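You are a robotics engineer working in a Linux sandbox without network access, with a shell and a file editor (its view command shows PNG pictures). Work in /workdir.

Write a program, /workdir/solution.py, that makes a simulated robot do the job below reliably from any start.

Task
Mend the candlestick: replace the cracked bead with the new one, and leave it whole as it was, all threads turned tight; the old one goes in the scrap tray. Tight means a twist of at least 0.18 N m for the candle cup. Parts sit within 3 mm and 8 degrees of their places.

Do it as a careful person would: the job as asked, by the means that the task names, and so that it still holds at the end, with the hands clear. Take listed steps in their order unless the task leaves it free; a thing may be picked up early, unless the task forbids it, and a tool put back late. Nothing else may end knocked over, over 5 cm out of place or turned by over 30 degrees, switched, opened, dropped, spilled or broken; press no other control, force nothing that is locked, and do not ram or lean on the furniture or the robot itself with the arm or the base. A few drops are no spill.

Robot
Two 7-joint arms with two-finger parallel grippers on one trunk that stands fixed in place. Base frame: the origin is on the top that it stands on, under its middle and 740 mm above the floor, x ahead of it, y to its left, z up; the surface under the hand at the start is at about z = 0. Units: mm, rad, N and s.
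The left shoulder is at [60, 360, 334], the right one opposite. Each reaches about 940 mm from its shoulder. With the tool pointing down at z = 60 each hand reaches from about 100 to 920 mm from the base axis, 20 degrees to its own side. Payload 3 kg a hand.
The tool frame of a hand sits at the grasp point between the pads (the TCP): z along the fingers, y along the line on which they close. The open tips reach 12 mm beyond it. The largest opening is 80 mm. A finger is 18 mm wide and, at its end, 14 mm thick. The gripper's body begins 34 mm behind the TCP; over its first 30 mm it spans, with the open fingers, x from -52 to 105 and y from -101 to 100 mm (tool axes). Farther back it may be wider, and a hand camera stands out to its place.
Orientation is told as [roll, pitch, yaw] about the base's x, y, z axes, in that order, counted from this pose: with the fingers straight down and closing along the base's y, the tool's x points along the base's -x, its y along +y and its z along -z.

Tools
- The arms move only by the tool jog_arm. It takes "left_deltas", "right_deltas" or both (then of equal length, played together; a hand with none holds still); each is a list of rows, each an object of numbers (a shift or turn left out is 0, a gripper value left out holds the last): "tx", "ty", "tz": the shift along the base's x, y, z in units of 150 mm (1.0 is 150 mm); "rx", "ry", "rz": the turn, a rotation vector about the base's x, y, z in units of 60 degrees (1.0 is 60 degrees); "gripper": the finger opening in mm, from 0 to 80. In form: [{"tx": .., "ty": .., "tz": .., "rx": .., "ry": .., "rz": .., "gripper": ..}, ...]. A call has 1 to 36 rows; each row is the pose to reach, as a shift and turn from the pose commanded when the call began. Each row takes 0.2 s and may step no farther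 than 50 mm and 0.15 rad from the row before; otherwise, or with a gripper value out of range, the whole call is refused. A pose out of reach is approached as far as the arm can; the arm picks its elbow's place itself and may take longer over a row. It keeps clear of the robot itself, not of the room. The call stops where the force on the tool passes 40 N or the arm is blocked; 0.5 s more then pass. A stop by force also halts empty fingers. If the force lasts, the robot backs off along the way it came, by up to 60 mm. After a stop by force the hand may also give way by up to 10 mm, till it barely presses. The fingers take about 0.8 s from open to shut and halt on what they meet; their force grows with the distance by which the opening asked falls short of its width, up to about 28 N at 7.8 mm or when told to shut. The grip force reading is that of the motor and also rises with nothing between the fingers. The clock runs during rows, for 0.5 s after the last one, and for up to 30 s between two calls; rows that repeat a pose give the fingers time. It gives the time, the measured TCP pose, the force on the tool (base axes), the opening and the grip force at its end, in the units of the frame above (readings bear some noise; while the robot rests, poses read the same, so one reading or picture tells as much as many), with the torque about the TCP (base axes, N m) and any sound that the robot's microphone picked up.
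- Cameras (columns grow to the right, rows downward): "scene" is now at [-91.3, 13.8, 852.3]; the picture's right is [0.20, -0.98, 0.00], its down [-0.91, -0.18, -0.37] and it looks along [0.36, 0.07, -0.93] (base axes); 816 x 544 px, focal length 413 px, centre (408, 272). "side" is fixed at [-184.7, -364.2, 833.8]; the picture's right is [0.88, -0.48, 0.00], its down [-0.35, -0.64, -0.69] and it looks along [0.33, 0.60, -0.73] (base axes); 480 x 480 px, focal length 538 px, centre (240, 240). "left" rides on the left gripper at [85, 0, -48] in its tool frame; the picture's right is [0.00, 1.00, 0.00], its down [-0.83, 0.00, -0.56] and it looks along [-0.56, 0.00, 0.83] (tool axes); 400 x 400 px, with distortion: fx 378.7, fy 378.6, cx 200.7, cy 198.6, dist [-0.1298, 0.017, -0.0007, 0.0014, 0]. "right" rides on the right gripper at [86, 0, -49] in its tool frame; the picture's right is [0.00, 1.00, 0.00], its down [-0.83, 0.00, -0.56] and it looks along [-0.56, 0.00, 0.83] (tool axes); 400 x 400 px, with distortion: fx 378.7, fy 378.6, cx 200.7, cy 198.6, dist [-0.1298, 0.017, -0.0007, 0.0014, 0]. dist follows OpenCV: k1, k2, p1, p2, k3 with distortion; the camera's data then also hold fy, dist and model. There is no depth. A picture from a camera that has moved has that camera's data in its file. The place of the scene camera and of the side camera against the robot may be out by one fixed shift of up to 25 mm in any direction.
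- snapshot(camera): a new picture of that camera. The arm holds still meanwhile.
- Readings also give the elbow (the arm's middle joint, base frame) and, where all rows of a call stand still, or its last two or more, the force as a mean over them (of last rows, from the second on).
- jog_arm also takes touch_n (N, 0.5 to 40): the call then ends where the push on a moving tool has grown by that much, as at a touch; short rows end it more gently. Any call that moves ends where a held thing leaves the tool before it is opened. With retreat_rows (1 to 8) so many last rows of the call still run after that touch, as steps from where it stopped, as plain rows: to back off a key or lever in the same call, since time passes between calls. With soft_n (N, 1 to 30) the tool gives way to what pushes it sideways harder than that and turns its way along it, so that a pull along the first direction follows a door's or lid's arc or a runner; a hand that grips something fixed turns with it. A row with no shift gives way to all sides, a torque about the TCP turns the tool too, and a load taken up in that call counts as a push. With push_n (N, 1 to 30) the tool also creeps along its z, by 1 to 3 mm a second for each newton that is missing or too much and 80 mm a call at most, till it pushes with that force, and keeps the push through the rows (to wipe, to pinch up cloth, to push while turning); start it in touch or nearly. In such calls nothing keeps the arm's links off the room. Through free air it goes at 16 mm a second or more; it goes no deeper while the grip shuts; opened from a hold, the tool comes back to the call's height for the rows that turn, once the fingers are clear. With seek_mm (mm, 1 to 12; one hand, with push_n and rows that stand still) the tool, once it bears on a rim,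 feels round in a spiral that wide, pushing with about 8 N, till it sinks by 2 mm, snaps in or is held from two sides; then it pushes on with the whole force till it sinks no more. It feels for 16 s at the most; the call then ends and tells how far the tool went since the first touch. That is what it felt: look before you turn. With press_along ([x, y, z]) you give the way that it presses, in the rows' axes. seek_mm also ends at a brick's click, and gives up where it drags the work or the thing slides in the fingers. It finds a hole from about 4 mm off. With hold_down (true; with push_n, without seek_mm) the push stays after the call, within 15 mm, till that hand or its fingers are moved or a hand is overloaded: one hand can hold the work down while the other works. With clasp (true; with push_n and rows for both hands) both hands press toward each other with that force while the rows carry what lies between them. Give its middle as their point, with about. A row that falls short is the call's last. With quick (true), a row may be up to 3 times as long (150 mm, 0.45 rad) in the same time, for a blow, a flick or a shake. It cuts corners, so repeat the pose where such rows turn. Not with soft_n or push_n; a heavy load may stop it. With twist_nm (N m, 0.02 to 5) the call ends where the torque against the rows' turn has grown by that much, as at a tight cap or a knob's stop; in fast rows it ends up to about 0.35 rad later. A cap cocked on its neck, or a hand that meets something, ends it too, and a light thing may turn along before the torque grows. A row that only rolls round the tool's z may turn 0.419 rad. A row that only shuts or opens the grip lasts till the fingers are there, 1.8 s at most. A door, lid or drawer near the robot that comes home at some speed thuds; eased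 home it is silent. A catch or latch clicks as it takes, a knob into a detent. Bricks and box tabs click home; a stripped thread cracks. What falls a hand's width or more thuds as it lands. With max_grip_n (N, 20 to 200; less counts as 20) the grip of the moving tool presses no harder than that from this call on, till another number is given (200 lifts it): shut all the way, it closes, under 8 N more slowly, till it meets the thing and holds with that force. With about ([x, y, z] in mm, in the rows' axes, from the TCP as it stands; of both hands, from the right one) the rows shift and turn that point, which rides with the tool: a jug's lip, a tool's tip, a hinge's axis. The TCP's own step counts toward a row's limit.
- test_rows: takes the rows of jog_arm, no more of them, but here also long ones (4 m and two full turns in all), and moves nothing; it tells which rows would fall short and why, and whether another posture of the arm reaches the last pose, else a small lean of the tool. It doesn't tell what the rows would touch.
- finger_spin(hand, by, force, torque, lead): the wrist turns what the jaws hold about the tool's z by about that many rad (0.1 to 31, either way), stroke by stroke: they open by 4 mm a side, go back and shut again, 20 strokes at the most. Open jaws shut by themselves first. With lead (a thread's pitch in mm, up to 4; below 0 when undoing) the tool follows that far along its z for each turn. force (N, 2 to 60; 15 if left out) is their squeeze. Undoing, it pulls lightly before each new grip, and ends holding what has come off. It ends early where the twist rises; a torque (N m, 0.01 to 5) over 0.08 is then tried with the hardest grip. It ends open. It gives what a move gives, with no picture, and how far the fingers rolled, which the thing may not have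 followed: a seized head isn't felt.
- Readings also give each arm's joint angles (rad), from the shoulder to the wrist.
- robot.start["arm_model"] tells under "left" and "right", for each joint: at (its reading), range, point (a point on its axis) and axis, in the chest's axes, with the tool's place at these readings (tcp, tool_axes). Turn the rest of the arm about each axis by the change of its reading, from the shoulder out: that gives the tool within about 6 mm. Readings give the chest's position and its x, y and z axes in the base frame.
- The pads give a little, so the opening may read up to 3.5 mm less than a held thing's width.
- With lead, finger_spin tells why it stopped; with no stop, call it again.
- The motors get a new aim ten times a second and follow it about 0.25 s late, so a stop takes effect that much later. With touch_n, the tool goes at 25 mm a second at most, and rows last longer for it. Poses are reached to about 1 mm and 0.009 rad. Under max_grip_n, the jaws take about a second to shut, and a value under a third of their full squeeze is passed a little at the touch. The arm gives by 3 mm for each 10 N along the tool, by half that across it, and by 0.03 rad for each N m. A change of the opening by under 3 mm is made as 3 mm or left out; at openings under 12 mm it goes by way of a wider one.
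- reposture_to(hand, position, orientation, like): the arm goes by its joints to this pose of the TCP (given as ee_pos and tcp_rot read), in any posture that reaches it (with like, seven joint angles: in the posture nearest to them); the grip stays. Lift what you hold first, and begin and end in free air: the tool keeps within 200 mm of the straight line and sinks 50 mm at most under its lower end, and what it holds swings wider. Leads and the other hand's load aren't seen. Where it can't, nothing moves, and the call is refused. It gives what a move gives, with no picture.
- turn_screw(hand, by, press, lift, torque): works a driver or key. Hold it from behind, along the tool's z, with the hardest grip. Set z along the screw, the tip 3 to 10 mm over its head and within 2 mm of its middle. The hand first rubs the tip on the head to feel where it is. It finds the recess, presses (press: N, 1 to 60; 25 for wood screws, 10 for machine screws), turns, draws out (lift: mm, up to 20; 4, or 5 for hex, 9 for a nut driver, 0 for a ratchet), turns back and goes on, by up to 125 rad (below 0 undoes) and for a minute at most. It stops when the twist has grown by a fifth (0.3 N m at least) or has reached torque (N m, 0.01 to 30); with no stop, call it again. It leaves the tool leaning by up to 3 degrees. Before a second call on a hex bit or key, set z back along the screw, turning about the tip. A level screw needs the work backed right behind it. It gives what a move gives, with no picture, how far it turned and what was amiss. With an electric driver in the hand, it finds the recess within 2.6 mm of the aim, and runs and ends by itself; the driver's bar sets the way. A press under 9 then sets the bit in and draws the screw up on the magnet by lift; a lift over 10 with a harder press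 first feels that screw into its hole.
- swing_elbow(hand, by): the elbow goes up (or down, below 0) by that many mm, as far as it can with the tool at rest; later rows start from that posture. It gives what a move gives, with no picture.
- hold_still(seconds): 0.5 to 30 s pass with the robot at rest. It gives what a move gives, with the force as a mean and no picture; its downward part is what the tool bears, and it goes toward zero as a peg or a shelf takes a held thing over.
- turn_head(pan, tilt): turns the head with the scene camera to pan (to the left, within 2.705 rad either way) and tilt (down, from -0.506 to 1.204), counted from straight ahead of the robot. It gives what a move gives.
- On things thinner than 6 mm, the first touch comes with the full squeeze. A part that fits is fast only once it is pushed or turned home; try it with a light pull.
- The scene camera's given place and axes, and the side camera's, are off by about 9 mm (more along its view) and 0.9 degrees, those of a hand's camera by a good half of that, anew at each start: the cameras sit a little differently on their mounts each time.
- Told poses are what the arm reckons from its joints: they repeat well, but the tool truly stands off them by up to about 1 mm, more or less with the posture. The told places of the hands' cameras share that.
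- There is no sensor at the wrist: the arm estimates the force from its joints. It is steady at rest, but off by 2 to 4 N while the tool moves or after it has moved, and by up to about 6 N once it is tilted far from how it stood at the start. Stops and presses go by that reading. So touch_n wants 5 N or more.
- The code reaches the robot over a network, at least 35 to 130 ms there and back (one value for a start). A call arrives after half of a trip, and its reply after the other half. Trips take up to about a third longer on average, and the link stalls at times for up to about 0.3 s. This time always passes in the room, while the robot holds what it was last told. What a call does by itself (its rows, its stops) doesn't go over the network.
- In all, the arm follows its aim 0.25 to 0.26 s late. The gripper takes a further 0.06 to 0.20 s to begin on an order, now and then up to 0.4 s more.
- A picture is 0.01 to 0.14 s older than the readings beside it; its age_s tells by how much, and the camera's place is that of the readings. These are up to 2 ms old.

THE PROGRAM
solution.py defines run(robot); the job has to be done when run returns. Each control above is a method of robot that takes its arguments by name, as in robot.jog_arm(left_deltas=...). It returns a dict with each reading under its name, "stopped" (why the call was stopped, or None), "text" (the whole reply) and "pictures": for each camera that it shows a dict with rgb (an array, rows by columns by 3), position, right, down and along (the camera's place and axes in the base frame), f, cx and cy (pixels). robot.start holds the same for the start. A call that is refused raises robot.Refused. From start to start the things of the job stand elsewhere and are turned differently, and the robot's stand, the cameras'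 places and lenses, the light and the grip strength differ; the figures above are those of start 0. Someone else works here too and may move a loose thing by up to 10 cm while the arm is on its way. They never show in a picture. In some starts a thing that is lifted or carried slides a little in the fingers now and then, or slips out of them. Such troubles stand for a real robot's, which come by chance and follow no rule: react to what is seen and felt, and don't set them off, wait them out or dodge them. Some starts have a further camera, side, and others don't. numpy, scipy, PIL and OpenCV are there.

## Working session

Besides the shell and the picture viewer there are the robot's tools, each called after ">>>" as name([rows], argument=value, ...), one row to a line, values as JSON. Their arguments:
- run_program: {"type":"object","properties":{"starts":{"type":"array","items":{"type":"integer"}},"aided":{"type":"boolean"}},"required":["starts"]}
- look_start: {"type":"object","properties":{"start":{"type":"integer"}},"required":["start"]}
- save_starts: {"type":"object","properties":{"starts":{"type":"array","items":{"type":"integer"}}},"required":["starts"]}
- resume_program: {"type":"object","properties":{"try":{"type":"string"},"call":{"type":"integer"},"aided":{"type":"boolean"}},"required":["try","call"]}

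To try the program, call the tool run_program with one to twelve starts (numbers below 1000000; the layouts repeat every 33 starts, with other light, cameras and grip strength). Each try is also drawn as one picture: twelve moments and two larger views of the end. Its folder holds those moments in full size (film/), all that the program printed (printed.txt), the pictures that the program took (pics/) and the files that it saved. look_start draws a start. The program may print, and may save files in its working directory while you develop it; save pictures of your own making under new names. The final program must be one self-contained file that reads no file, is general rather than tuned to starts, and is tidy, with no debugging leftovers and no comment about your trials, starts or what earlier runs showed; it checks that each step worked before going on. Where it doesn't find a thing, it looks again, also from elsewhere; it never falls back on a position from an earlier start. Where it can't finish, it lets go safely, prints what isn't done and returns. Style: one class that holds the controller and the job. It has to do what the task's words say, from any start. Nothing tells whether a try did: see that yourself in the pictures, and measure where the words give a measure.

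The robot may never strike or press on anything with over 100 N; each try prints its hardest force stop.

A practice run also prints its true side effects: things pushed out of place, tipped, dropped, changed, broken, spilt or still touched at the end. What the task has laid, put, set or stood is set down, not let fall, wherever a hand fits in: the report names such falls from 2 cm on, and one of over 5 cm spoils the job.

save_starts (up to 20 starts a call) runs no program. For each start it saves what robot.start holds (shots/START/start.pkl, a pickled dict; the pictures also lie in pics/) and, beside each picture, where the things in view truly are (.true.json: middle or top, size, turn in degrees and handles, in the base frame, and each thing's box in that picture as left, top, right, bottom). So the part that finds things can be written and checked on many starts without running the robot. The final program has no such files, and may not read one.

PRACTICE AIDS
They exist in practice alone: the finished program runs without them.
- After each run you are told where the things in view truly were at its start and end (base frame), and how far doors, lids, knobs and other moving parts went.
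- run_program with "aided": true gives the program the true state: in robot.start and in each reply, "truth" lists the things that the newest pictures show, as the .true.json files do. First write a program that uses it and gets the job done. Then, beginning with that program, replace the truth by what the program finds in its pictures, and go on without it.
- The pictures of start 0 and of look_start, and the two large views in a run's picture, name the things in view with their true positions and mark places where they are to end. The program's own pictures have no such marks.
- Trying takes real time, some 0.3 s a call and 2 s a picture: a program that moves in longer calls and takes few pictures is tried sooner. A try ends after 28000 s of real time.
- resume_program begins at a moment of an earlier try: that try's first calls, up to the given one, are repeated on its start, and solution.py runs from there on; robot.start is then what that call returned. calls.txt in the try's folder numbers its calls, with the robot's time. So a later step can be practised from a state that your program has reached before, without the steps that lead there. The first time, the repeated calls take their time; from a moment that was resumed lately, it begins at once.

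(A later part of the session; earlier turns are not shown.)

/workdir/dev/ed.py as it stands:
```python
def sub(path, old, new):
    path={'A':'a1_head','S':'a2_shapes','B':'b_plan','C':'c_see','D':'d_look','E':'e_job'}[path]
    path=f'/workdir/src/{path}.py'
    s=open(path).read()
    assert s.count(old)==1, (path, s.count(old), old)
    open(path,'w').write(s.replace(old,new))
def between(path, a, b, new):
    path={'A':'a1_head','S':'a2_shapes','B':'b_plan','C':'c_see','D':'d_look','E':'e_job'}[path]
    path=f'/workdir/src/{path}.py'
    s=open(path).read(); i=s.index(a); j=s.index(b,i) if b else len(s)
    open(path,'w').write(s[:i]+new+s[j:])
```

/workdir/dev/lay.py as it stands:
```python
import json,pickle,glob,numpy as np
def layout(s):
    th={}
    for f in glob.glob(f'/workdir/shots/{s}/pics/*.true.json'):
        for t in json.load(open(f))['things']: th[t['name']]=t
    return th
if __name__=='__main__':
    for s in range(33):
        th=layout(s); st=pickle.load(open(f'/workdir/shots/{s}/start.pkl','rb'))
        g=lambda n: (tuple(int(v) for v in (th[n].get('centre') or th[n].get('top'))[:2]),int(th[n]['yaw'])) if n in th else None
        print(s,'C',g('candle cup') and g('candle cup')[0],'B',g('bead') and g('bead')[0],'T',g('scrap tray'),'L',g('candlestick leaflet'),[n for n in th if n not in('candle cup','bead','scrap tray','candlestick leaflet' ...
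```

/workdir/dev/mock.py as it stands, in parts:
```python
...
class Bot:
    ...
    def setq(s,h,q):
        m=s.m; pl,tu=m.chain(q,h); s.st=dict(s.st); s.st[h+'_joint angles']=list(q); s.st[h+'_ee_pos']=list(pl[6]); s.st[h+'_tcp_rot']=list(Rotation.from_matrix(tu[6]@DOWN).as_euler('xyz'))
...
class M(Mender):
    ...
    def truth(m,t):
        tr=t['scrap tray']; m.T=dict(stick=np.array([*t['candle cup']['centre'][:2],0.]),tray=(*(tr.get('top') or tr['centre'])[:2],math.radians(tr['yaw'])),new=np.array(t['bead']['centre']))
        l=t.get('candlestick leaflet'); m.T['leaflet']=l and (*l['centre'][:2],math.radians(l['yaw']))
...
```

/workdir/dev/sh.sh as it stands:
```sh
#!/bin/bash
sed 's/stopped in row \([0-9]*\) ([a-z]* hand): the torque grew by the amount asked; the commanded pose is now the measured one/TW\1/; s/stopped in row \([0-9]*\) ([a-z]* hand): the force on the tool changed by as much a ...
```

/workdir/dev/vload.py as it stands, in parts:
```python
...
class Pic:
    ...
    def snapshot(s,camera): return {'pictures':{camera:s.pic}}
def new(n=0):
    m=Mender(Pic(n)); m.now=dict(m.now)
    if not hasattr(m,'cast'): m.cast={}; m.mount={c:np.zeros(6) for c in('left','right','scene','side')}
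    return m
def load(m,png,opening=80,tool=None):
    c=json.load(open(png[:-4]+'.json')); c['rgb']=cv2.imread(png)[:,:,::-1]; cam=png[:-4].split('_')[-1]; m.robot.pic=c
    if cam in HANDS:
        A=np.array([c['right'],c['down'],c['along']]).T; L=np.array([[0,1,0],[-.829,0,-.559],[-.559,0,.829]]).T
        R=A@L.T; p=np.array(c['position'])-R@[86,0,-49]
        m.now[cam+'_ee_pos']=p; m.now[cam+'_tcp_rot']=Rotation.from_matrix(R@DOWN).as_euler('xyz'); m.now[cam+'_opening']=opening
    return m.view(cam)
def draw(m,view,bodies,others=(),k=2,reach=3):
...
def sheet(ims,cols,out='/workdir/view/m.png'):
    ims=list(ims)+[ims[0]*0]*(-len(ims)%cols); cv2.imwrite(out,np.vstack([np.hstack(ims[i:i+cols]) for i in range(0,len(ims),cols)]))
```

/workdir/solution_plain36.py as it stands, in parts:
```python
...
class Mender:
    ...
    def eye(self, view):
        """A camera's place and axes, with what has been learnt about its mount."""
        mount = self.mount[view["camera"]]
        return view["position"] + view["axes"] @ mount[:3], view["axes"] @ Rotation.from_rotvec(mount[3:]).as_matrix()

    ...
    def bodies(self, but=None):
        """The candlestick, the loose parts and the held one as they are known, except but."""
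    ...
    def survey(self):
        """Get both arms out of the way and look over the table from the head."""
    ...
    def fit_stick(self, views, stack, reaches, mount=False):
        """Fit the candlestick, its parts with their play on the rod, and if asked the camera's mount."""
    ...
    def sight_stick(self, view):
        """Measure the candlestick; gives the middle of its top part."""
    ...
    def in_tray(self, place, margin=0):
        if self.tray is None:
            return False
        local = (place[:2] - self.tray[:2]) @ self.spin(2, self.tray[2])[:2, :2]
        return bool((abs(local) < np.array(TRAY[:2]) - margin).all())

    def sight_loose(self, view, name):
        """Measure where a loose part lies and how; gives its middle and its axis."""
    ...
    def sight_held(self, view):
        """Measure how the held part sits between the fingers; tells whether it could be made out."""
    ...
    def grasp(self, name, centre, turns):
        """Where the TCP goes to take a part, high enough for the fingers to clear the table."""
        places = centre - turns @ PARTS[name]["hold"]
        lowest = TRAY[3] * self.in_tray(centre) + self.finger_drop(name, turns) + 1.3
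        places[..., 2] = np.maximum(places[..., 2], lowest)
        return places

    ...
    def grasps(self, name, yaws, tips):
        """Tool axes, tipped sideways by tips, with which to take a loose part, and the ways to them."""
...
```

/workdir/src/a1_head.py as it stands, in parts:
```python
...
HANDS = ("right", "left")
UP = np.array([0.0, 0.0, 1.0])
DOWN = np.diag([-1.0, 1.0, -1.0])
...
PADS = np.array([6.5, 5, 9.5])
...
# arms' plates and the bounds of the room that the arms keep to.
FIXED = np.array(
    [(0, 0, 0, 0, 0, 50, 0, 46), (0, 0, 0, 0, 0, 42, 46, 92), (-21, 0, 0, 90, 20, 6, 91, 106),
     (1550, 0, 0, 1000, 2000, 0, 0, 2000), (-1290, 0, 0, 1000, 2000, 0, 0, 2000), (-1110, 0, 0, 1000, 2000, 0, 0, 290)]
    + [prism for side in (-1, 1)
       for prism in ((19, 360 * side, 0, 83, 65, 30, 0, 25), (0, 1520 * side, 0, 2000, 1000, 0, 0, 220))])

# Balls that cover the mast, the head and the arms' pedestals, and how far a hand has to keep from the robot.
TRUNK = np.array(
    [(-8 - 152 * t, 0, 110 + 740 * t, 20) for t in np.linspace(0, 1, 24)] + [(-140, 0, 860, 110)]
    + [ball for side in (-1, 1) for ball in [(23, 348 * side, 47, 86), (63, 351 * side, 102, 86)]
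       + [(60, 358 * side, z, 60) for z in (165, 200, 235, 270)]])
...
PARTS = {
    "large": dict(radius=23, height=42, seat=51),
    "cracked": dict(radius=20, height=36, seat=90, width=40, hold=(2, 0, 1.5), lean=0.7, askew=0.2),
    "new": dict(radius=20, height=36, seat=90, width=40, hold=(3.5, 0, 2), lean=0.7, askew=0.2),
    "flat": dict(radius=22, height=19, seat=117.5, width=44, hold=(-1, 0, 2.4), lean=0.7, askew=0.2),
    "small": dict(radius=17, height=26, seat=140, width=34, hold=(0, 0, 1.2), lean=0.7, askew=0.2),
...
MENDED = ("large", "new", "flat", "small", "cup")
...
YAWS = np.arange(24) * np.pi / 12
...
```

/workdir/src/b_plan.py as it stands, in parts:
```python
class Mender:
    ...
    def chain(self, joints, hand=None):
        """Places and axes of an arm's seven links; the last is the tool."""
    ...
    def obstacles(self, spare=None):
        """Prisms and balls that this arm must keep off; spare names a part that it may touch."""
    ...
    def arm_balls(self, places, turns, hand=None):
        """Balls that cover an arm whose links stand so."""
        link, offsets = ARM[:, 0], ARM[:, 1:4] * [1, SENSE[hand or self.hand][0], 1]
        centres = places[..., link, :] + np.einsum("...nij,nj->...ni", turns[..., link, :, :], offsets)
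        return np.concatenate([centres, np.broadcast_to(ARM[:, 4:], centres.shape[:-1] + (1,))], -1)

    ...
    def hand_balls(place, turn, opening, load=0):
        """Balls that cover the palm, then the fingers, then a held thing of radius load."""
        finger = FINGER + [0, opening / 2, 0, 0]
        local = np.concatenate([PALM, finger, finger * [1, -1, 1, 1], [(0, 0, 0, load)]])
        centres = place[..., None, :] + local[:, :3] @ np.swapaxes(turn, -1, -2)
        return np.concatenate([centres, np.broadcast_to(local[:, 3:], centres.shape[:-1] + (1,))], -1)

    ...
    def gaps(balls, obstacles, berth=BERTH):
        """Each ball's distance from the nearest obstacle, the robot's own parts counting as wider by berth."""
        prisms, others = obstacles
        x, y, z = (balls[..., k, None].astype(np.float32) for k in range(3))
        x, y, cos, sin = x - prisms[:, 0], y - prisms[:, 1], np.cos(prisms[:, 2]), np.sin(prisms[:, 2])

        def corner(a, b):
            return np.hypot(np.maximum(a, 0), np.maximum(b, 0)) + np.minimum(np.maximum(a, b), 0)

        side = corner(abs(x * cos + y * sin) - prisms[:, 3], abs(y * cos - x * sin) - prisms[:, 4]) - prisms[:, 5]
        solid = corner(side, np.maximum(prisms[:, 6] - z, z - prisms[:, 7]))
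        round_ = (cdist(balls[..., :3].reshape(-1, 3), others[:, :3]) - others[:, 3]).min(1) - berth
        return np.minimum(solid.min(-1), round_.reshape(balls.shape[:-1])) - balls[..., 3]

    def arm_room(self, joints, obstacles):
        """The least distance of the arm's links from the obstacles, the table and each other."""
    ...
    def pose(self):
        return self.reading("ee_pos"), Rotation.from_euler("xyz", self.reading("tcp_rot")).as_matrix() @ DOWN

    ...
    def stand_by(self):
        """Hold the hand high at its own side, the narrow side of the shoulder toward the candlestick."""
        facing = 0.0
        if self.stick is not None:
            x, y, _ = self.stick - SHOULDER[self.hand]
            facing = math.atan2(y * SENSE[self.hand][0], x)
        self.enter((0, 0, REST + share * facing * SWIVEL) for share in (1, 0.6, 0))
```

```bash
cd /workdir && cat > solution.py <<'E'
def run(robot):
    s = robot.start
    print("\n".join(l for l in s["text"].split("\n") if "left" not in l[:6])[:1200]); print(s.get("stopped"))
    r = robot.snapshot(camera="right")
    for t in r.get("truth", ()): print(t["name"], t.get("centre"), t.get("tilt"))
E
dev/sh.sh 037_start123 400 | grep -E "push_n|wound|Trouble" | sed -E 's/.*(\{[^}]*\}).* yaw ([-0-9.]*) F(\[[^]]*\]) M(\[[^]]*\]).*foot (.*) cup (.*)/\1 F\3 M\4 foot \5 cup \6/' | cut -c1-150 | tail -44
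```

```text
{'push_n': 10.0} F[-0.3,0.0,11.0] M[0.28,0.1,0.18] foot [109,111,81] y-19 t0 cup [109,111,173] y30 t0
{'push_n': 10.0} F[1.2,-3.8,10.9] M[0.12,0.2,0.04] foot [109,111,81] y-18 t0 cup [109,111,174] y-150 t0
{'push_n': 10.122} F[-0.2,-2.6,11.7] M[0.02,-0.05,0.02] foot [109,111,81] y-18 t0 cup [109,111,174] y30 t0
{'push_n': 10.332} F[0.2,-3.1,6.6] M[0.51,-0.07,0.34] foot [109,111,81] y-18 t0 cup [109,111,175] y-151 t0
{'push_n': 10.037999999999998} F[-1.1,-4.2,7.8] M[0.12,-0.3,0.23] foot [109,112,81] y-18 t0 cup [109,112,175] y29 t0
{'push_n': 10.206} F[0.2,-3.5,7.8] M[0.21,0.11,0.24] foot [110,111,81] y-18 t0 cup [110,111,175] y-151 t0
{'push_n': 10.248} F[-0.5,-5.7,9.5] M[0.36,-0.09,0.12] foot [110,112,81] y-17 t0 cup [110,112,176] y29 t0
{'push_n': 10.122} F[1.0,-4.5,8.9] M[0.27,0.06,0.29] foot [110,112,81] y-17 t0 cup [110,112,176] y-152 t0
Trouble: the candle cup didn't find the rod.
{'push_n': 10.0} F[-2.3,-3.5,8.9] M[0.17,0.11,0.33] foot [109,112,81] y-18 t0 cup [109,112,176] y117 t0
wound 3.14 twists () M [0.32,0.28,0.08] rel 135.0
{'push_n': 10.0} F[-4.0,-3.7,8.2] M[0.16,-0.15,0.18] foot [109,112,81] y-19 t0 cup [109,113,175] y-63 t0
wound 6.28 twists () M [0.14,0.12,0.08] rel 316.0
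{'push_n': 10.037999999999998} F[-5.4,-3.2,9.4] M[0.19,-0.02,0.18] foot [107,112,81] y-20 t0 cup [108,113,175] y117 t0
wound 9.42 twists () M [0.25,0.24,0.01] rel 137.0
{'push_n': 10.164} F[-3.1,-4.5,10.5] M[0.41,-0.23,0.18] foot [107,113,81] y-21 t0 cup [107,113,174] y-63 t0
wound 12.57 twists () M [0.09,0.09,-0.02] rel 318.0
{'push_n': 10.037999999999998} F[-3.8,-4.5,8.4] M[0.33,-0.16,0.27] foot [106,113,81] y-22 t0 cup [106,114,174] y117 t0
wound 15.71 twists () M [0.16,0.17,-0.1] rel 139.0
{'push_n': 10.08} F[-4.1,-4.5,8.8] M[0.43,-0.01,0.29] foot [104,114,81] y-24 t0 cup [105,114,173] y-63 t0
wound 18.85 twists () M [0.26,0.28,0.07] rel 321.0
{'push_n': 10.373999999999999} F[-1.5,1.2,13.4] M[0.01,-0.17,0.2] foot [104,116,81] y-32 t0 cup [104,116,173] y-88 t0
wound 19.30 twists () M [0.12,0.12,0.19] rel 303.0
{'push_n': 10.0} F[-2.3,-1.5,8.0] M[0.25,0.18,0.44] foot [103,118,81] y-36 t0 cup [103,118,173] y-112 t0
wound 19.75 twists () M [0.31,0.31,-0.08] rel 284.0
{'push_n': 10.0} F[-1.6,-1.8,7.9] M[0.27,-0.3,0.44] foot [103,119,81] y-46 t0 cup [103,119,173] y-124 t0
wound 20.20 twists () M [0.26,0.26,-0.04] rel 282.0
{'push_n': 10.0} F[-2.8,-1.4,8.1] M[0.13,-0.25,0.31] foot [102,120,81] y-56 t0 cup [102,120,173] y-135 t0
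wound 20.65 twists () M [0.21,0.23,-0.06] rel 281.0
{'push_n': 10.164} F[-1.5,-3.2,10.5] M[0.33,-0.13,0.48] foot [101,121,81] y-68 t0 cup [101,121,173] y-147 t0
wound 21.10 twists (0.28) M [0.2,0.2,-0.02] rel 280.0
{'push_n': 10.332} F[0.1,-2.6,10.3] M[0.22,-0.06,0.26] foot [99,122,81] y-74 t0 cup [99,122,173] y-154 t0
wound 21.38 twists (0.28) M [0.22,0.22,0.03] rel 281.0
{'push_n': 10.122} F[-0.7,-2.4,8.1] M[0.37,0.02,0.51] foot [98,123,81] y-79 t0 cup [98,123,173] y-159 t0
wound 21.66 twists (0.32) M [0.19,-0.13,0] rel 280.0
```

>>> resume_program(try="036_start123", call=264, aided=true)

```text
start 123: the program ran to its end; ended at 415 s after 1 calls; force stops 0; side effects: none; picture: runs/038_start123/film.png
truly, at the start (base frame, mm): candlestick foot middle [109.0, 109.0, 81.0], turned -21.0 degrees; large bead middle [109.0, 109.0, 51.0], turned -21.0 degrees; bead middle [239.0, 66.0, 18.0], turned 79.0 degrees; flat bead middle [109.0, 109.0, 117.0], turned -21.0 degrees; small bead middle [109.0, 109.0, 140.0], turned -21.0 degrees; candle cup middle [109.0, 109.0, 173.0], turned -21.0 degrees; cracked bead middle [109.0, 109.0, 90.0], turned -21.0 degrees; scrap tray top [152.0, -147.0, 4.0], turned -82.0 degrees; candlestick leaflet middle [404.0, 1.0, 133.0], turned -88.0 degrees
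truly, at the end (base frame, mm): candlestick foot middle [110.0, 111.0, 81.0], turned -18.0 degrees; large bead middle [110.0, 111.0, 51.0], turned -18.0 degrees; bead middle [110.0, 111.0, 90.0], turned -41.0 degrees; flat bead middle [109.0, 112.0, 118.0], turned -49.0 degrees; small bead middle [109.0, 111.0, 140.0], turned 28.0 degrees; candle cup middle [83.0, 26.0, 20.0], turned 55.0 degrees; cracked bead middle [155.0, -145.0, 22.0], turned 27.0 degrees; scrap tray top [152.0, -147.0, 4.0], turned -82.0 degrees; scrap tray middle [152.0, -147.0, 12.0], turned -82.0 degrees; candlestick leaflet middle [404.0, 1.0, 133.0], turned -88.0 degrees
clock: 415.0
right_ee_pos: [90.8, 16.9, 34.4]
right_tcp_rot: [0.004, 0.7, -0.784]
right_contact_force: [-2.3, -0.5, 0.5]
right_moment: [0.22, -0.26, 0.05]
right_opening: 46.6
right_grip_force: 0.1
right_joint angles: [0.262, 0.651, 1.016, 2.573, 2.059, 0.133, -0.164]
right_elbow: [260.0, -233.9, 559.0]
right hand out of reach, approached as far as the arm can: row 8 (row 8: the arm would meet the robot's body; short by 7.0 mm and 0.0 rad)
right joints allow a turn about the tool's z of: [0.0, -2.094]
chest position: [0.1, 0.0, 334.0]
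chest axes: [[1.0, 0.0, 0.0], [0.0, 1.0, 0.0], [0.0, 0.0, 1.0]]
head pan, tilt: [0.002, 1.197]
None
candlestick foot [110.0, 111.0, 81.0] 0
large bead [110.0, 111.0, 51.0] 0
bead [110.0, 111.0, 90.0] 0
flat bead [109.0, 112.0, 118.0] 0
small bead [109.0, 111.0, 140.0] 0
candle cup [83.0, 26.0, 20.0] 0
cracked bead [155.0, -145.0, 22.0] 0
scrap tray None None
scrap tray [152.0, -147.0, 12.0] 0
candlestick leaflet [404.0, 1.0, 133.0] 0
```

>>> resume_program(try="036_start129", call=195, aided=true)

```text
start 129: the program ran to its end; ended at 306 s after 1 calls; force stops 0; side effects: cs pink is still touched; picture: runs/039_start129/film.png
truly, at the start (base frame, mm): candlestick foot middle [195.0, 108.0, 81.0], turned -124.0 degrees; large bead middle [195.0, 108.0, 51.0], turned -124.0 degrees; bead middle [11.0, -120.0, 18.0], turned -49.0 degrees; flat bead middle [195.0, 108.0, 117.0], turned -124.0 degrees; small bead middle [195.0, 108.0, 140.0], turned -124.0 degrees; candle cup middle [195.0, 108.0, 173.0], turned -124.0 degrees; cracked bead middle [195.0, 108.0, 90.0], turned -124.0 degrees; scrap tray top [197.0, -53.0, 4.0], turned 2.0 degrees; candlestick leaflet middle [403.0, -97.0, 133.0], turned -86.0 degrees; scrap tray middle [197.0, -53.0, 12.0], turned 2.0 degrees
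truly, at the end (base frame, mm): candlestick foot middle [196.0, 108.0, 81.0], turned -123.0 degrees; large bead middle [196.0, 108.0, 51.0], turned -122.0 degrees; bead middle [198.0, 110.0, 181.0], turned 177.0 degrees; flat bead middle [91.0, -180.0, 10.0], turned -167.0 degrees; small bead middle [181.0, -210.0, 13.0], turned -105.0 degrees; candle cup middle [239.0, 240.0, 20.0], turned 75.0 degrees; cracked bead middle [195.0, -50.0, 22.0], turned -76.0 degrees; scrap tray top [197.0, -53.0, 4.0], turned 2.0 degrees; scrap tray middle [197.0, -53.0, 12.0], turned 2.0 degrees; candlestick leaflet middle [403.0, -97.0, 133.0], turned -86.0 degrees
clock: 306.4
right_ee_pos: [194.9, 108.4, 180.2]
right_tcp_rot: [0.002, 0.553, -2.613]
right_contact_force: [1.3, 2.0, -0.5]
right_moment: [-0.11, 0.1, 0.01]
right_opening: 37.8
right_grip_force: 39.7
right_joint angles: [0.703, 0.026, 0.586, 2.548, -1.218, 0.412, -1.278]
right_elbow: [88.9, -274.9, 647.9]
right joints allow a turn about the tool's z of: [3.316, -2.269]
chest position: [-0.1, -0.0, 333.9]
chest axes: [[1.0, 0.0, 0.0], [0.0, 1.0, 0.0], [0.0, 0.0, 1.0]]
head pan, tilt: [0.002, 1.199]
None
candlestick foot [196.0, 108.0, 81.0] 0
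large bead [196.0, 108.0, 51.0] 0
bead [198.0, 110.0, 181.0] 8
flat bead [91.0, -180.0, 10.0] 0
small bead [181.0, -210.0, 13.0] 0
candle cup [239.0, 240.0, 20.0] 0
cracked bead [195.0, -50.0, 22.0] 0
scrap tray None None
scrap tray [197.0, -53.0, 12.0] 0
candlestick leaflet [403.0, -97.0, 133.0] 0
```

>>> resume_program(try="036_start129", call=198, aided=true)

```text
start 129: the program ran to its end; ended at 310 s after 1 calls; force stops 0; side effects: cs pink is still touched; picture: runs/040_start129/film.png
truly, at the start (base frame, mm): candlestick foot middle [195.0, 108.0, 81.0], turned -124.0 degrees; large bead middle [195.0, 108.0, 51.0], turned -124.0 degrees; bead middle [11.0, -120.0, 18.0], turned -49.0 degrees; flat bead middle [195.0, 108.0, 117.0], turned -124.0 degrees; small bead middle [195.0, 108.0, 140.0], turned -124.0 degrees; candle cup middle [195.0, 108.0, 173.0], turned -124.0 degrees; cracked bead middle [195.0, 108.0, 90.0], turned -124.0 degrees; scrap tray top [197.0, -53.0, 4.0], turned 2.0 degrees; candlestick leaflet middle [403.0, -97.0, 133.0], turned -86.0 degrees; scrap tray middle [197.0, -53.0, 12.0], turned 2.0 degrees
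truly, at the end (base frame, mm): candlestick foot middle [196.0, 108.0, 81.0], turned -123.0 degrees; large bead middle [196.0, 108.0, 51.0], turned -122.0 degrees; bead middle [198.0, 110.0, 180.0], turned 178.0 degrees; flat bead middle [91.0, -180.0, 10.0], turned -167.0 degrees; small bead middle [181.0, -210.0, 13.0], turned -105.0 degrees; candle cup middle [239.0, 240.0, 20.0], turned 75.0 degrees; cracked bead middle [195.0, -50.0, 22.0], turned -76.0 degrees; scrap tray top [197.0, -53.0, 4.0], turned 2.0 degrees; scrap tray middle [197.0, -53.0, 12.0], turned 2.0 degrees; candlestick leaflet middle [403.0, -97.0, 133.0], turned -86.0 degrees
clock: 309.5
right_ee_pos: [194.9, 108.2, 178.3]
right_tcp_rot: [0.002, 0.553, -2.613]
right_contact_force: [0.5, 0.3, 1.7]
right_moment: [-0.29, 0.1, 0.03]
right_opening: 37.4
right_grip_force: 39.7
right_joint angles: [0.702, 0.033, 0.588, 2.546, -1.23, 0.414, -1.267]
right_elbow: [90.9, -273.9, 647.9]
right joints allow a turn about the tool's z of: [3.316, -2.269]
chest position: [-0.1, -0.0, 333.9]
chest axes: [[1.0, 0.0, 0.0], [0.0, 1.0, 0.0], [0.0, 0.0, 1.0]]
head pan, tilt: [0.002, 1.199]
stopped in row 2 (right hand): the force on the tool changed by as much as was asked; the commanded pose now lies on the row's line, as far along as the tool got
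stopped in row 2 (right hand): the force on the tool changed by as much as was asked; the commanded pose now lies on the row's line, as far along as the tool got
candlestick foot [196.0, 108.0, 81.0] 0
large bead [196.0, 108.0, 51.0] 0
bead [198.0, 110.0, 180.0] 11
flat bead [91.0, -180.0, 10.0] 0
small bead [181.0, -210.0, 13.0] 0
candle cup [239.0, 240.0, 20.0] 0
cracked bead [195.0, -50.0, 22.0] 0
scrap tray None None
scrap tray [197.0, -53.0, 12.0] 0
candlestick leaflet [403.0, -97.0, 133.0] 0
```

```bash
cd /workdir/dev && cat > t39.py <<'E'
from vload import *
m=new(0); m.overview=1
q=np.array([0.262, 0.651, 1.016, 2.573, 2.059, 0.133, -0.164])
P,T=m.chain(q); print(P[6])
hb=m.hand_balls(P[6],T[6],46); ab=m.arm_balls(P,T)
far=np.array([[9e3,0,0,1.]])
for k in range(3):
    o=(FIXED[k:k+1].astype(np.float32),far)
    g=m.gaps(hb,o); print('prism',k,g.argmin(),g.min().round(1),hb[g.argmin()].round(), 'arm', m.gaps(ab,o).min().round(1))
o=(np.array([[9e3,0,0,1,1,0,0,1]],np.float32),TRUNK)
g=m.gaps(hb,o,0); print('trunk',g.argmin(),g.min(), m.gaps(ab,o,0)[5:].min())
print(m.arm_room(q,m.obstacles()))
E
python3 t39.py; cd ..; grep -h -c "would meet" runs/*/log.txt | sort | uniq -c | head; grep -h "reach False" runs/0[23]*/log.txt | head -20; ls runs | cut -c1-3 | uniq | tr '\n' ' '; head -30 exp/p5.py
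```

```text
[90.86865968 17.19110263 34.49574901]
prism 0 24 9.4 [68. -3. 32.  9.] arm 93.7
prism 1 25 20.1 [ 73. -10.  43.  12.] arm 74.1
prism 2 2 9.3 [ 93. -26.  73.  17.] arm 42.3
trunk 19 53.53218401016963 95.70774857574906
42.30018615722656
     98 0
003 004 005 006 007 008 009 010 011 012 013 014 015 016 017 018 019 020 021 022 023 024 025 026 027 028 029 030 031 032 033 034 035 036 037 038 039 040 
def prepare(m):
    def go():
        r=m.robot
        m.survey(); m.take_over('left')
        m.stick=np.array([52.,-145,0])
        for q,turnyaw in (([0.66,0.22,0.69,2.1,0.42,1.19,0.88],None),):
            print('travel',m.travel(np.array(q)), m.joints(), m.pose()[0], m.joints('right'))
        p,R=m.pose()
        keys = ("tx", "ty", "tz", "rx", "ry", "rz")
        for d in ([0,-120,0],[-150,0,0],[0,0,-150],[-40,0,-150],[0,100,0]):
            rows=[dict(zip(keys,[*(np.array(d)/150*t),0,0,0])) for t in np.arange(1,31)/30]
            rep=r.test_rows(left_deltas=rows); print(d,{k:v for k,v in rep.items() if k not in('pictures',)})
        # move until stall
        for d in ([0,-120,0],[-150,0,60]):
            m.slide(p+d,R,6); print('went',d,m.pose()[0]-p,m.joints().tolist(),m.now['text'][:600]); m.slide(p,R,6)
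    m.run=go
```

```bash
cd /workdir/dev && cat mock.py | head -90; cat study.py | head -40
```

```text
from vload import *
from lay import layout
import io,contextlib
class Bot:
    class Refused(Exception): pass
    def __init__(s,n):
        s.start=pickle.load(open(f'/workdir/shots/{n}/start.pkl','rb')); s.st={k:v for k,v in s.start.items() if k not in('pictures','truth')}; s.calls=0; s.worst=(99,''); s.path=0
    def setq(s,h,q):
        m=s.m; pl,tu=m.chain(q,h); s.st=dict(s.st); s.st[h+'_joint angles']=list(q); s.st[h+'_ee_pos']=list(pl[6]); s.st[h+'_tcp_rot']=list(Rotation.from_matrix(tu[6]@DOWN).as_euler('xyz'))
    def reposture_to(s,hand,position,like,orientation):
        s.calls+=1; s.path+=np.linalg.norm((np.array(like)-s.st[hand+'_joint angles'])*EFFORT); s.setq(hand,np.array(like)); s.m.flip+=abs(like[4])>1.9; return s.st
    def turn_head(s,**k): return s.st
    def jog_arm(s,**k):
        s.calls+=1; m=s.m; h=m.hand; p,R=m.pose(); q=m.joints(); s.st=dict(s.st,stopped=None)
        for r in k[h+'_deltas']:
            if 'gripper' in r:
                s.st[h+'_opening']=r['gripper'] if r['gripper'] else PARTS[m.gripping]['width']-1.; s.st[h+'_grip_force']=30
                s.st[h+'_moment']=[0,0,0 if r['gripper'] else .3]; continue
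            P=p+150*np.array([r['tx'],r['ty'],r['tz']]); T=Rotation.from_rotvec(np.array([r['rx'],r['ry'],r['rz']])*np.pi/3).as_matrix()@R
            q2=m.follow(m.follow(q,P,T),P,T)
            if m.slack(q2)<-0.005: print('   LIMIT',q2.round(2)); break
            q=q2; s.setq(h,q)
        return s.st
class M(Mender):
    flip=0
    def truth(m,t):
        tr=t['scrap tray']; m.T=dict(stick=np.array([*t['candle cup']['centre'][:2],0.]),tray=(*(tr.get('top') or tr['centre'])[:2],math.radians(tr['yaw'])),new=np.array(t['bead']['centre']))
        l=t.get('candlestick leaflet'); m.T['leaflet']=l and (*l['centre'][:2],math.radians(l['yaw']))
    def view(m,camera=None): return dict(axes=np.eye(3))
    def notice(m,view,name,centre=0,radius=0):
        if name=='new': m.loose[name]=m.T[name],UP
        elif name in m.T: setattr(m,name,m.T[name])
        return True
    def seize(m,name,*a): m.gripping=name; return super().seize(name,*a)
    def fit_stick(m,views,stack,*a,**k): return m.stack_bodies(m.T['stick'],stack), np.ones(7)*(m.stick[2]<5)
    def sight_loose(m,view,name): return m.loose[name]
    def sight_held(m,view): return True
    def bare(m,view,spots,radius): return np.ones(len(spots),bool)
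def play(n,edit=None,quiet=True):
    b=Bot(n); m=b.m=M(b); m.truth(layout(n)); t0=time.time()
    for h in HANDS: b.setq(h,np.array(b.st[h+'_joint angles']))
    m.now=b.st
    if edit: edit(m)
    log=[]
    for name in ('calibrate','unscrew','take_bead','pick','park','scrap','thread','tighten','take_over'):
        def g(*a,f=getattr(m,name),name=name):
            log.append(name[:4]+''.join('.'+str(x)[:2] for x in a))
            try: return f(*a)
            except Exception as e: log[-1]+='!'+m.hand[0]+('' if isinstance(e,LookupError) else str(e)[-14:]); raise
        setattr(m,name,g)
    f=io.StringIO()
    with contextlib.redirect_stdout(f): m.run()
    out=f.getvalue(); L=[]
    for l in log:
        if L and L[-1][0]==l: L[-1][1]+=1
        else: L.append([l,1])
    s=' '.join(l+(f'*{c}' if c>1 else '') for l,c in L)
    print(n,'OK' if m.tight else 'FAIL',m.T['stick'][:2].round(),m.T['new'][:2].round(),m.hand[0],'calls',b.calls,f'path {b.path:.0f} flips {m.flip} limit {out.count("LIMIT")} tr {out.count("Trouble")} {time.time()-t0:.0f}s',s[:420] if out.count('Trouble') or not quiet else '',flush=True)
    return m
if __name__=='__main__':
    from multiprocessing import Pool
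    def job(n): play(n)
    Pool(2).map(job,[int(a) for a in sys.argv[1:]] or range(33),1)
import sys,pickle,time; sys.path.insert(0,'/workdir/dev')
exec(open('/workdir/src/a1_head.py').read()+open('/workdir/src/b_plan.py').read())
from lay import layout
class Fake:
    class Refused(Exception): pass
    def __init__(s,n): s.start=pickle.load(open(f'/workdir/shots/{n}/start.pkl','rb'))
YAWS=np.arange(24)*np.pi/12
def standby(m,hand):
    best=None
    for q1 in (-1.6,-1.2,-.8,-.4,0,.4,.8,1.2,1.6):
        q=np.array([q1,0,-0.45-q1,1.9,0,1.24,-0.4]); P,F=m.chain(hand,q); b=m.arm_balls(P,F)[:4]
        d=(np.linalg.norm(b[:,:2]-m.stick,axis=1)-b[:,3]).min(); c=-min(d,230)+10*abs(q1)
        if best is None or c<best[0]: best=(c,q)
    return best[1]
def line(p,R,up=0):
    z=R[:,:,2]; return np.stack([p-BACK_OFF*z*t for t in (1,.5,0)]+[p+UP*h+0*z for h in np.linspace(0,up,4)[1:] if up],1)
for n in ([int(a) for a in sys.argv[1:]] or range(33)):
    th=layout(n); m=Mender(Fake(n)); m.now=dict(m.now)
    m.stick=np.array(th['candle cup']['centre'][:2]); m.loose={'new':(np.array(th['bead']['centre']),UP)}
    t=th['scrap tray']; m.tray=(*(t.get('top') or t['centre'])[:2],math.radians(t['yaw']))
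    if 'candlestick leaflet' in th: t=th['candlestick leaflet']; m.leaflet=(*t['centre'][:2],math.radians(t['yaw']))
    for h in HANDS: m.now[h+'_joint angles']=standby(m,h)
    t0=time.time(); out=f'{n:2d} C{m.stick.astype(int)} '
    for h in HANDS:
        f=lambda w:f'{w[0][0]:4.1f}' if w else '  --'
        o=[]
        for span in (np.pi,2.1,1.2):
            k=int(np.ceil(span/.4)); R=m.aim(YAWS[:,None]+np.r_[0,0,np.linspace(0,span,k+1)],0.)
            P=np.zeros(R.shape[:-1])+[*m.stick,180]; P[:,0,2]+=60; P[:,1,2]+=30
            o.append(f(m.ways(h,P,R,'cup',50)))
        R=m.aim(YAWS,0.); o.append('s'+f(m.ways(h,line(np.array([*m.stick,140]),R,50),R[:,None],'small',55)))
        R=m.aim(YAWS,.7); w=m.ways(h,line(np.array([*m.stick,90]),R,105),R[:,None],'cracked',60); o.append('l'+f(w))
        w=m.ways(h,line(m.loose['new'][0],R),R[:,None],'new',60); o.append('B'+f(w))
        R=m.aim(YAWS[:,None],np.array([-.35,0,.35,.7,.9])).reshape(-1,3,3); w=m.ways(h,line(m.loose['new'][0],R),R[:,None],'new',60); o.append(f(w))
        w=m.ways(h,line(np.array([*m.tray[:2],24]),R),R[:,None],None,52); o.append('T'+f(w))
        out+=f'| {h[0]} '+' '.join(o)
    print(out,round(time.time()-t0,1),flush=True)
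```

```bash
cd /workdir && python3 - <<'E'
import sys; sys.path.insert(0,'dev')
from ed import *
sub('A','''FIXED = np.array(
    [(0, 0, 0, 0, 0, 50, 0, 46), (0, 0, 0, 0, 0, 42, 46, 92), (-21, 0, 0, 90, 20, 6, 91, 106),
     (1550, 0, 0, 1000, 2000, 0, 0, 2000), (-1290, 0, 0, 1000, 2000, 0, 0, 2000), (-1110, 0, 0, 1000, 2000, 0, 0, 290)]
    + [prism for side in (-1, 1)
       for prism in ((19, 360 * side, 0, 83, 65, 30, 0, 25), (0, 1520 * side, 0, 2000, 1000, 0, 0, 220))])
''','''STAND = [(0, 0, 0, 0, 0, 50, 0, 46), (0, 0, 0, 0, 0, 42, 46, 92), (-21, 0, 0, 90, 20, 6, 91, 106)]
FIXED = np.array(
    STAND + [(19, y, 0, 83, 65, 30, 0, 25) for y in (-360, 360)]
    + [(x, 0, 0, 1000, 2000, 0, 0, top) for x, top in ((1550, 2000), (-1290, 2000), (-1110, 290))]
    + [(0, y, 0, 2000, 1000, 0, 0, 220) for y in (-1520, 1520)])
''')
sub('B','''        solid = corner(side, np.maximum(prisms[:, 6] - z, z - prisms[:, 7]))
''','''        solid = corner(side, np.maximum(prisms[:, 6] - z, z - prisms[:, 7]))
        solid[..., :len(STAND)] -= 0.7 * berth
''')
E
cd dev; cat > t40.py <<'E'
from mock import *
def setup(n):
    b=Bot(n); m=b.m=M(b); m.truth(layout(n))
    for h in HANDS: b.setq(h,np.array(b.st[h+'_joint angles']))
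    m.now=b.st; m.survey(); m.stack=['large','new','flat','small']; m.loose={}
    for m.hand in HANDS: m.stand_by()
    return m
def job(a):
    n,name=a; m=setup(n); out=[f'layout {n} {name} stick {m.stick} tray {np.round(m.tray,1)} leaflet {m.leaflet}']
    if name!='cup': m.stack=m.stack[:MENDED.index(name)]
    hold=np.array(PARTS[name]['hold'],float)
    for x in range(340,-41,-20):
        row=''
        for y in range(280,-281,-20):
            c=np.array([x,y,PARTS[name]['height']/2]); m.loose={}; m.hand='right'
            o=m.obstacles(); g=m.gaps(np.array([[x,y,15,0.]]),o,0)[0]
            if g<PARTS[name]['radius']+8 or m.in_tray(c): row+=' .'; continue
            m.loose={name:(c,UP)}; ch='#'
            for m.hand in (HANDS if y<0 else HANDS[::-1]):
                if m.grasps(name,YAWS,[0.0])[1]: ch=' '; break
            if ch=='#':
                for m.hand in HANDS:
                    if m.grasps(name,np.r_[YAWS,YAWS+YAWS[1]/2],[-0.22,-0.11,0.,0.11,0.22])[1]: ch='t'; break
            if ch=='#':
                PARTS[name]['hold']=hold+[0,0,8 if name=='cup' else 4]; PADS[2]+=8*(name=='cup')
                for m.hand in HANDS:
                    if m.grasps(name,np.r_[YAWS,YAWS+YAWS[1]/2],[-0.22,-0.11,0.,0.11,0.22])[1]: ch='s'; break
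                PARTS[name]['hold']=hold; PADS[2]-=8*(name=='cup')
            row+=' '+ch
        out.append(f'{x:4d}'+row)
    print('\n'.join(out),flush=True)
from multiprocessing import Pool
Pool(2).map(job,[(24,'cup'),(24,'small'),(30,'cup'),(19,'flat')],1)
E
time OMP_NUM_THREADS=1 timeout 570 python3 t40.py
```

```text
layout 24 cup stick [109. 109.   0.] tray [ 152.  -147.    -1.4] leaflet (404.0, 1.0, -1.53588974175501)
 340     . . . . . . . . . . . . . . . . . . . . . . . . .    
 320     . . . . . . . . . . . . . . . . . . . . . . . . .    
 300     . . . . . . . . . . . . . . . . . . . . . . . . .    
 280       . . . . . . . . . . . . . . . . . . . . . .        
 260                                                          
 240                                                          
 220                                       . . . . . . .      
 200                                   . . . . . . . . .      
 180               . . . .             . . . . . . . . .      
 160             . . . . . .           . . . . . . . . .      
 140 . .       . . . . . . . .           . . . . . . . .   . .
 120 . . t     . . . . . . . .           . . . . . . . .   . .
 100 . . . t   . . . . . . . .     t     . . . . . . . . . . .
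  80 . . . s t . . . . . . . . s s # t   . . . . . .     . . .
  60 . . . s     . . . . . . . . . . .                   . . .
  40 . . . s       . . . . . . . . . . .                 . . .
  20 . . . t           t s . . . . . . .                 . . .
   0 . . .             t t . . . . . . .                 . . .
 -20 . . . t       t   t # . . . . . . . t               . . .
 -40 . . . # t         # # . . . . . . . s             t . . .
layout 24 small stick [109. 109.   0.] tray [ 152.  -147.    -1.4] leaflet (404.0, 1.0, -1.53588974175501)
 340     . . . . . . . . . . . . . . . . . . . . . . . . .    
 320     . . . . . . . . . . . . . . . . . . . . . . . . .    
 300     . . . . . . . . . . . . . . . . . . . . . . . . .    
 280       . . . . . . . . . . . . . . . . . . . . . .        
 260                                                          
 240                                                          
 220                                       . . . . . . .      
 200                                   . . . . . . . . .      
 180                 . . .             . . . . . . . . .      
 160 #           . . . . . .             . . . . . . . .     t
 140 . .         . . . . . . .           . . . . . . . .   . .
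 120 . . #     . . . . . . . .           . . . . . . . . t . .
 100 . . # t   . . . . . . . . t t # t   . . . . . . . . # . .
  80 . . # # t . . . . . . . . # # # t t . . . . . t     # . .
  60 . . # #   t . . . . . . . . . . . t                 # . .
  40 . . # s     t . . . . . . . . . . .                 s . .
  20 . . #   t       t t # . . . . . . .                 # . .
   0 . . # t         t t # . . . . . . . #               # . .
 -20 . . # t         t t # . . . . . . . #               # . .
 -40 . . # # t       t t # . . . . . . . # t         t # # . .
layout 30 cup stick [195. 108.   0.] tray [197. -53.   0.] leaflet (403.0, -97.0, -1.5009831567151235)
 340               . . . . . . . . . . . . . . . . . . . . . .
 320               . . . . . . . . . . . . . . . . . . . . . .
 300               . . . . . . . . . . . . . . . . . . . . . .
 280                 . . . . . . . . . . . . . . . . . .      
 260               . . . . . s . . . . . . . .                
 240             . . . . . .   . . . . . . . .                
 220           . . . . . . . . . . . . . . . .                
 200           . . . . . . . . . . . . . . . .                
 180           . . . . . . . . . . . . . . . .                
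 160             . . . . . . . . . . . . . . .                
 140 . .         . . . . . .   . . . . . . . .             . .
 120 . .             . .         . . . . . . .             . .
 100 . . .                   t t t t                     . . .
  80 . . .                 t # # # s t                   . . .
  60 . . .                 t . . . . .                   . . .
  40 . . .                 . . . . . . .                 . . .
  20 . . .                 . . . . . . .                 . . .
   0 . . .                 . . . . . . .                 . . .
 -20 . . .               t . . . . . . . t               . . .
 -40 . . . t             s . . . . . . . s             t . . .
layout 19 flat stick [138.  25.   0.] tray [ 70.  202.   -2.9] leaflet None
 340                                                          
 320                                                          
 300                                                          
 280                                                          
 260                                                          
 240                                                          
 220                                                          
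 200                       . . . . .                          
 180                     . . . . . . .                        
 160 .       . . .     . . . . . . . .                       .
 140 . . . . . . . .   . . . . . . . .                     . .
 120 . . . . . . . .   . . . . . . . .                   . . .
 100 . . . . . . . .     . . . . . . .                   . . .
  80 . . . . . . . .     . . . . . . # s                 . . .
  60 . . . . . . . . .     # . . . . . #                 . . .
  40 . . . . . . . . .     . . . . . . .                 . . .
  20 . . . . . . . . .     . . . . . . .                 . . .
   0 . . . . . . . . .   # . . . . . . . s               . . .
 -20 . . . . . t         # . . . . . . . #               . . .
 -40 . . . # t         # # . . . . . . . # s         t # . . .
real	4m9.271s
user	5m10.690s
sys	0m42.500s
```

>>> resume_program(try="036_start129", call=192, aided=true)

```text
start 129: the program ran to its end; ended at 302 s after 1 calls; force stops 0; side effects: cs pink is still touched; picture: runs/041_start129/film.png
truly, at the start (base frame, mm): candlestick foot middle [195.0, 108.0, 81.0], turned -124.0 degrees; large bead middle [195.0, 108.0, 51.0], turned -124.0 degrees; bead middle [11.0, -120.0, 18.0], turned -49.0 degrees; flat bead middle [195.0, 108.0, 117.0], turned -124.0 degrees; small bead middle [195.0, 108.0, 140.0], turned -124.0 degrees; candle cup middle [195.0, 108.0, 173.0], turned -124.0 degrees; cracked bead middle [195.0, 108.0, 90.0], turned -124.0 degrees; scrap tray top [197.0, -53.0, 4.0], turned 2.0 degrees; candlestick leaflet middle [403.0, -97.0, 133.0], turned -86.0 degrees; scrap tray middle [197.0, -53.0, 12.0], turned 2.0 degrees
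truly, at the end (base frame, mm): candlestick foot middle [196.0, 108.0, 81.0], turned -123.0 degrees; large bead middle [196.0, 108.0, 51.0], turned -122.0 degrees; bead middle [170.0, 92.0, 190.0], turned 177.0 degrees; flat bead middle [91.0, -180.0, 10.0], turned -167.0 degrees; small bead middle [181.0, -210.0, 13.0], turned -105.0 degrees; candle cup middle [239.0, 240.0, 20.0], turned 75.0 degrees; cracked bead middle [195.0, -50.0, 22.0], turned -76.0 degrees; scrap tray top [197.0, -53.0, 4.0], turned 2.0 degrees; scrap tray middle [197.0, -53.0, 12.0], turned 2.0 degrees; candlestick leaflet middle [403.0, -97.0, 133.0], turned -86.0 degrees
taken
None
candlestick foot [196.0, 108.0, 81.0] 0
large bead [196.0, 108.0, 51.0] 0
bead [170.0, 92.0, 190.0] 4
flat bead [91.0, -180.0, 10.0] 0
small bead [181.0, -210.0, 13.0] 0
candle cup [239.0, 240.0, 20.0] 0
cracked bead [195.0, -50.0, 22.0] 0
scrap tray None None
scrap tray [197.0, -53.0, 12.0] 0
candlestick leaflet [403.0, -97.0, 133.0] 0
```

>>> resume_program(try="036_start129", call=194, aided=true)

```text
start 129: the program ran to its end; ended at 304 s after 1 calls; force stops 0; side effects: cs pink is still touched; picture: runs/042_start129/film.png
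truly, at the start (base frame, mm): candlestick foot middle [195.0, 108.0, 81.0], turned -124.0 degrees; large bead middle [195.0, 108.0, 51.0], turned -124.0 degrees; bead middle [11.0, -120.0, 18.0], turned -49.0 degrees; flat bead middle [195.0, 108.0, 117.0], turned -124.0 degrees; small bead middle [195.0, 108.0, 140.0], turned -124.0 degrees; candle cup middle [195.0, 108.0, 173.0], turned -124.0 degrees; cracked bead middle [195.0, 108.0, 90.0], turned -124.0 degrees; scrap tray top [197.0, -53.0, 4.0], turned 2.0 degrees; candlestick leaflet middle [403.0, -97.0, 133.0], turned -86.0 degrees; scrap tray middle [197.0, -53.0, 12.0], turned 2.0 degrees
truly, at the end (base frame, mm): candlestick foot middle [196.0, 108.0, 81.0], turned -123.0 degrees; large bead middle [196.0, 108.0, 51.0], turned -122.0 degrees; bead middle [199.0, 110.0, 193.0], turned 177.0 degrees; flat bead middle [91.0, -180.0, 10.0], turned -167.0 degrees; small bead middle [181.0, -210.0, 13.0], turned -105.0 degrees; candle cup middle [239.0, 240.0, 20.0], turned 75.0 degrees; cracked bead middle [195.0, -50.0, 22.0], turned -76.0 degrees; scrap tray top [197.0, -53.0, 4.0], turned 2.0 degrees; scrap tray middle [197.0, -53.0, 12.0], turned 2.0 degrees; candlestick leaflet middle [403.0, -97.0, 133.0], turned -86.0 degrees
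clock: 304.2
right_ee_pos: [195.0, 108.1, 192.0]
right_tcp_rot: [0.002, 0.553, -2.613]
right_contact_force: [2.0, 1.2, 0.4]
right_moment: [-0.04, 0.16, 0.08]
right_opening: 37.8
right_grip_force: 39.7
right_joint angles: [0.705, -0.014, 0.588, 2.56, -1.143, 0.405, -1.342]
right_elbow: [78.9, -283.9, 650.9]
right joints allow a turn about the tool's z of: [3.316, -2.269]
chest position: [-0.1, -0.0, 333.9]
chest axes: [[1.0, 0.0, 0.0], [0.0, 1.0, 0.0], [0.0, 0.0, 1.0]]
head pan, tilt: [0.002, 1.199]
None
candlestick foot [196.0, 108.0, 81.0] 0
large bead [196.0, 108.0, 51.0] 0
bead [199.0, 110.0, 193.0] 4
flat bead [91.0, -180.0, 10.0] 0
small bead [181.0, -210.0, 13.0] 0
candle cup [239.0, 240.0, 20.0] 0
cracked bead [195.0, -50.0, 22.0] 0
scrap tray None None
scrap tray [197.0, -53.0, 12.0] 0
candlestick leaflet [403.0, -97.0, 133.0] 0
```

```bash
cd /workdir/dev && cat > t41.py <<'E'
from vload import *
P='/workdir/runs/036_start129/pics/'
m=new(0); m.hand='right'; m.stick=np.array([195.,108,0])
views=[load(m,P+f'{k:03d}_right.png') for k in (16,18,22,26)]
for _ in range(3):
    b,s=m.fit_stick(views,m.stack,(24,14,8,4,2.5),mount=True); m.stick=b[0][1]
print(m.mount['right'].round(4),m.stick,s.round(2))
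m.stack=['large']; m.loose={'new':(np.array([11.,-120,18]),UP)}
v=load(m,P+'215_right.png'); c,a=m.sight_loose(v,'new'); p,R=m.pose(); print(c,a,p,Rotation.from_matrix(R@DOWN).as_euler('xyz'))
g=m.grasp('new',c,R); m.held='new',(c-g)@R*[1,0,1],a@R; print(m.held); m.loose={}
v=load(m,P+'229_right.png',38); p,R=m.pose(); print(m.sight_held(v),m.held,p,p+R@m.held[1],R@m.held[2], 'eye',m.eye(v)[0]); m.sight_stick(v); print(m.stick)
ims=[draw(m,v,m.bodies())]
m.held=None; m.stack=['large','new']; v=load(m,P+'239_right.png',54); print(m.fit_stick([v],m.stack,(14,7,4,2.5))[1]); ims.append(draw(m,v,m.bodies())); sheet(ims,2)
E
python3 t41.py
```

```text
[ 1.3999e+00  2.5414e+00  2.1432e+00 -3.3000e-03 -9.0000e-04  3.0000e-04] [194.58166981 107.79971185   0.        ] [0.89 1.   0.98 0.95 0.96 0.97]
[  11.67281242 -120.00967447   18.0000008 ] [ 9.12684652e-08 -9.99978808e-10  1.00000000e+00] [  46.7378873 -129.0582715   69.4605494] [ 0.00135658  0.54844124 -0.26045661]
('new', array([3.5, 0. , 2. ]), array([ 0.52135764,  0.00115764, -0.85333749]))
True ('new', array([-3.07385559,  0.2546282 ,  9.2324911 ]), array([ 0.52135786,  0.00115765, -0.85333736])) [165.7388862  90.3086039 190.3846325] [167.71330243  91.18054759 180.89286184] [ 5.76299085e-03 -5.51058361e-04  9.99983242e-01] eye [206.009228   111.76798357 274.78205485]
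[197.10912033 108.50137774   0.        ]
[1.         0.         0.76470588 0.65625   ]
```

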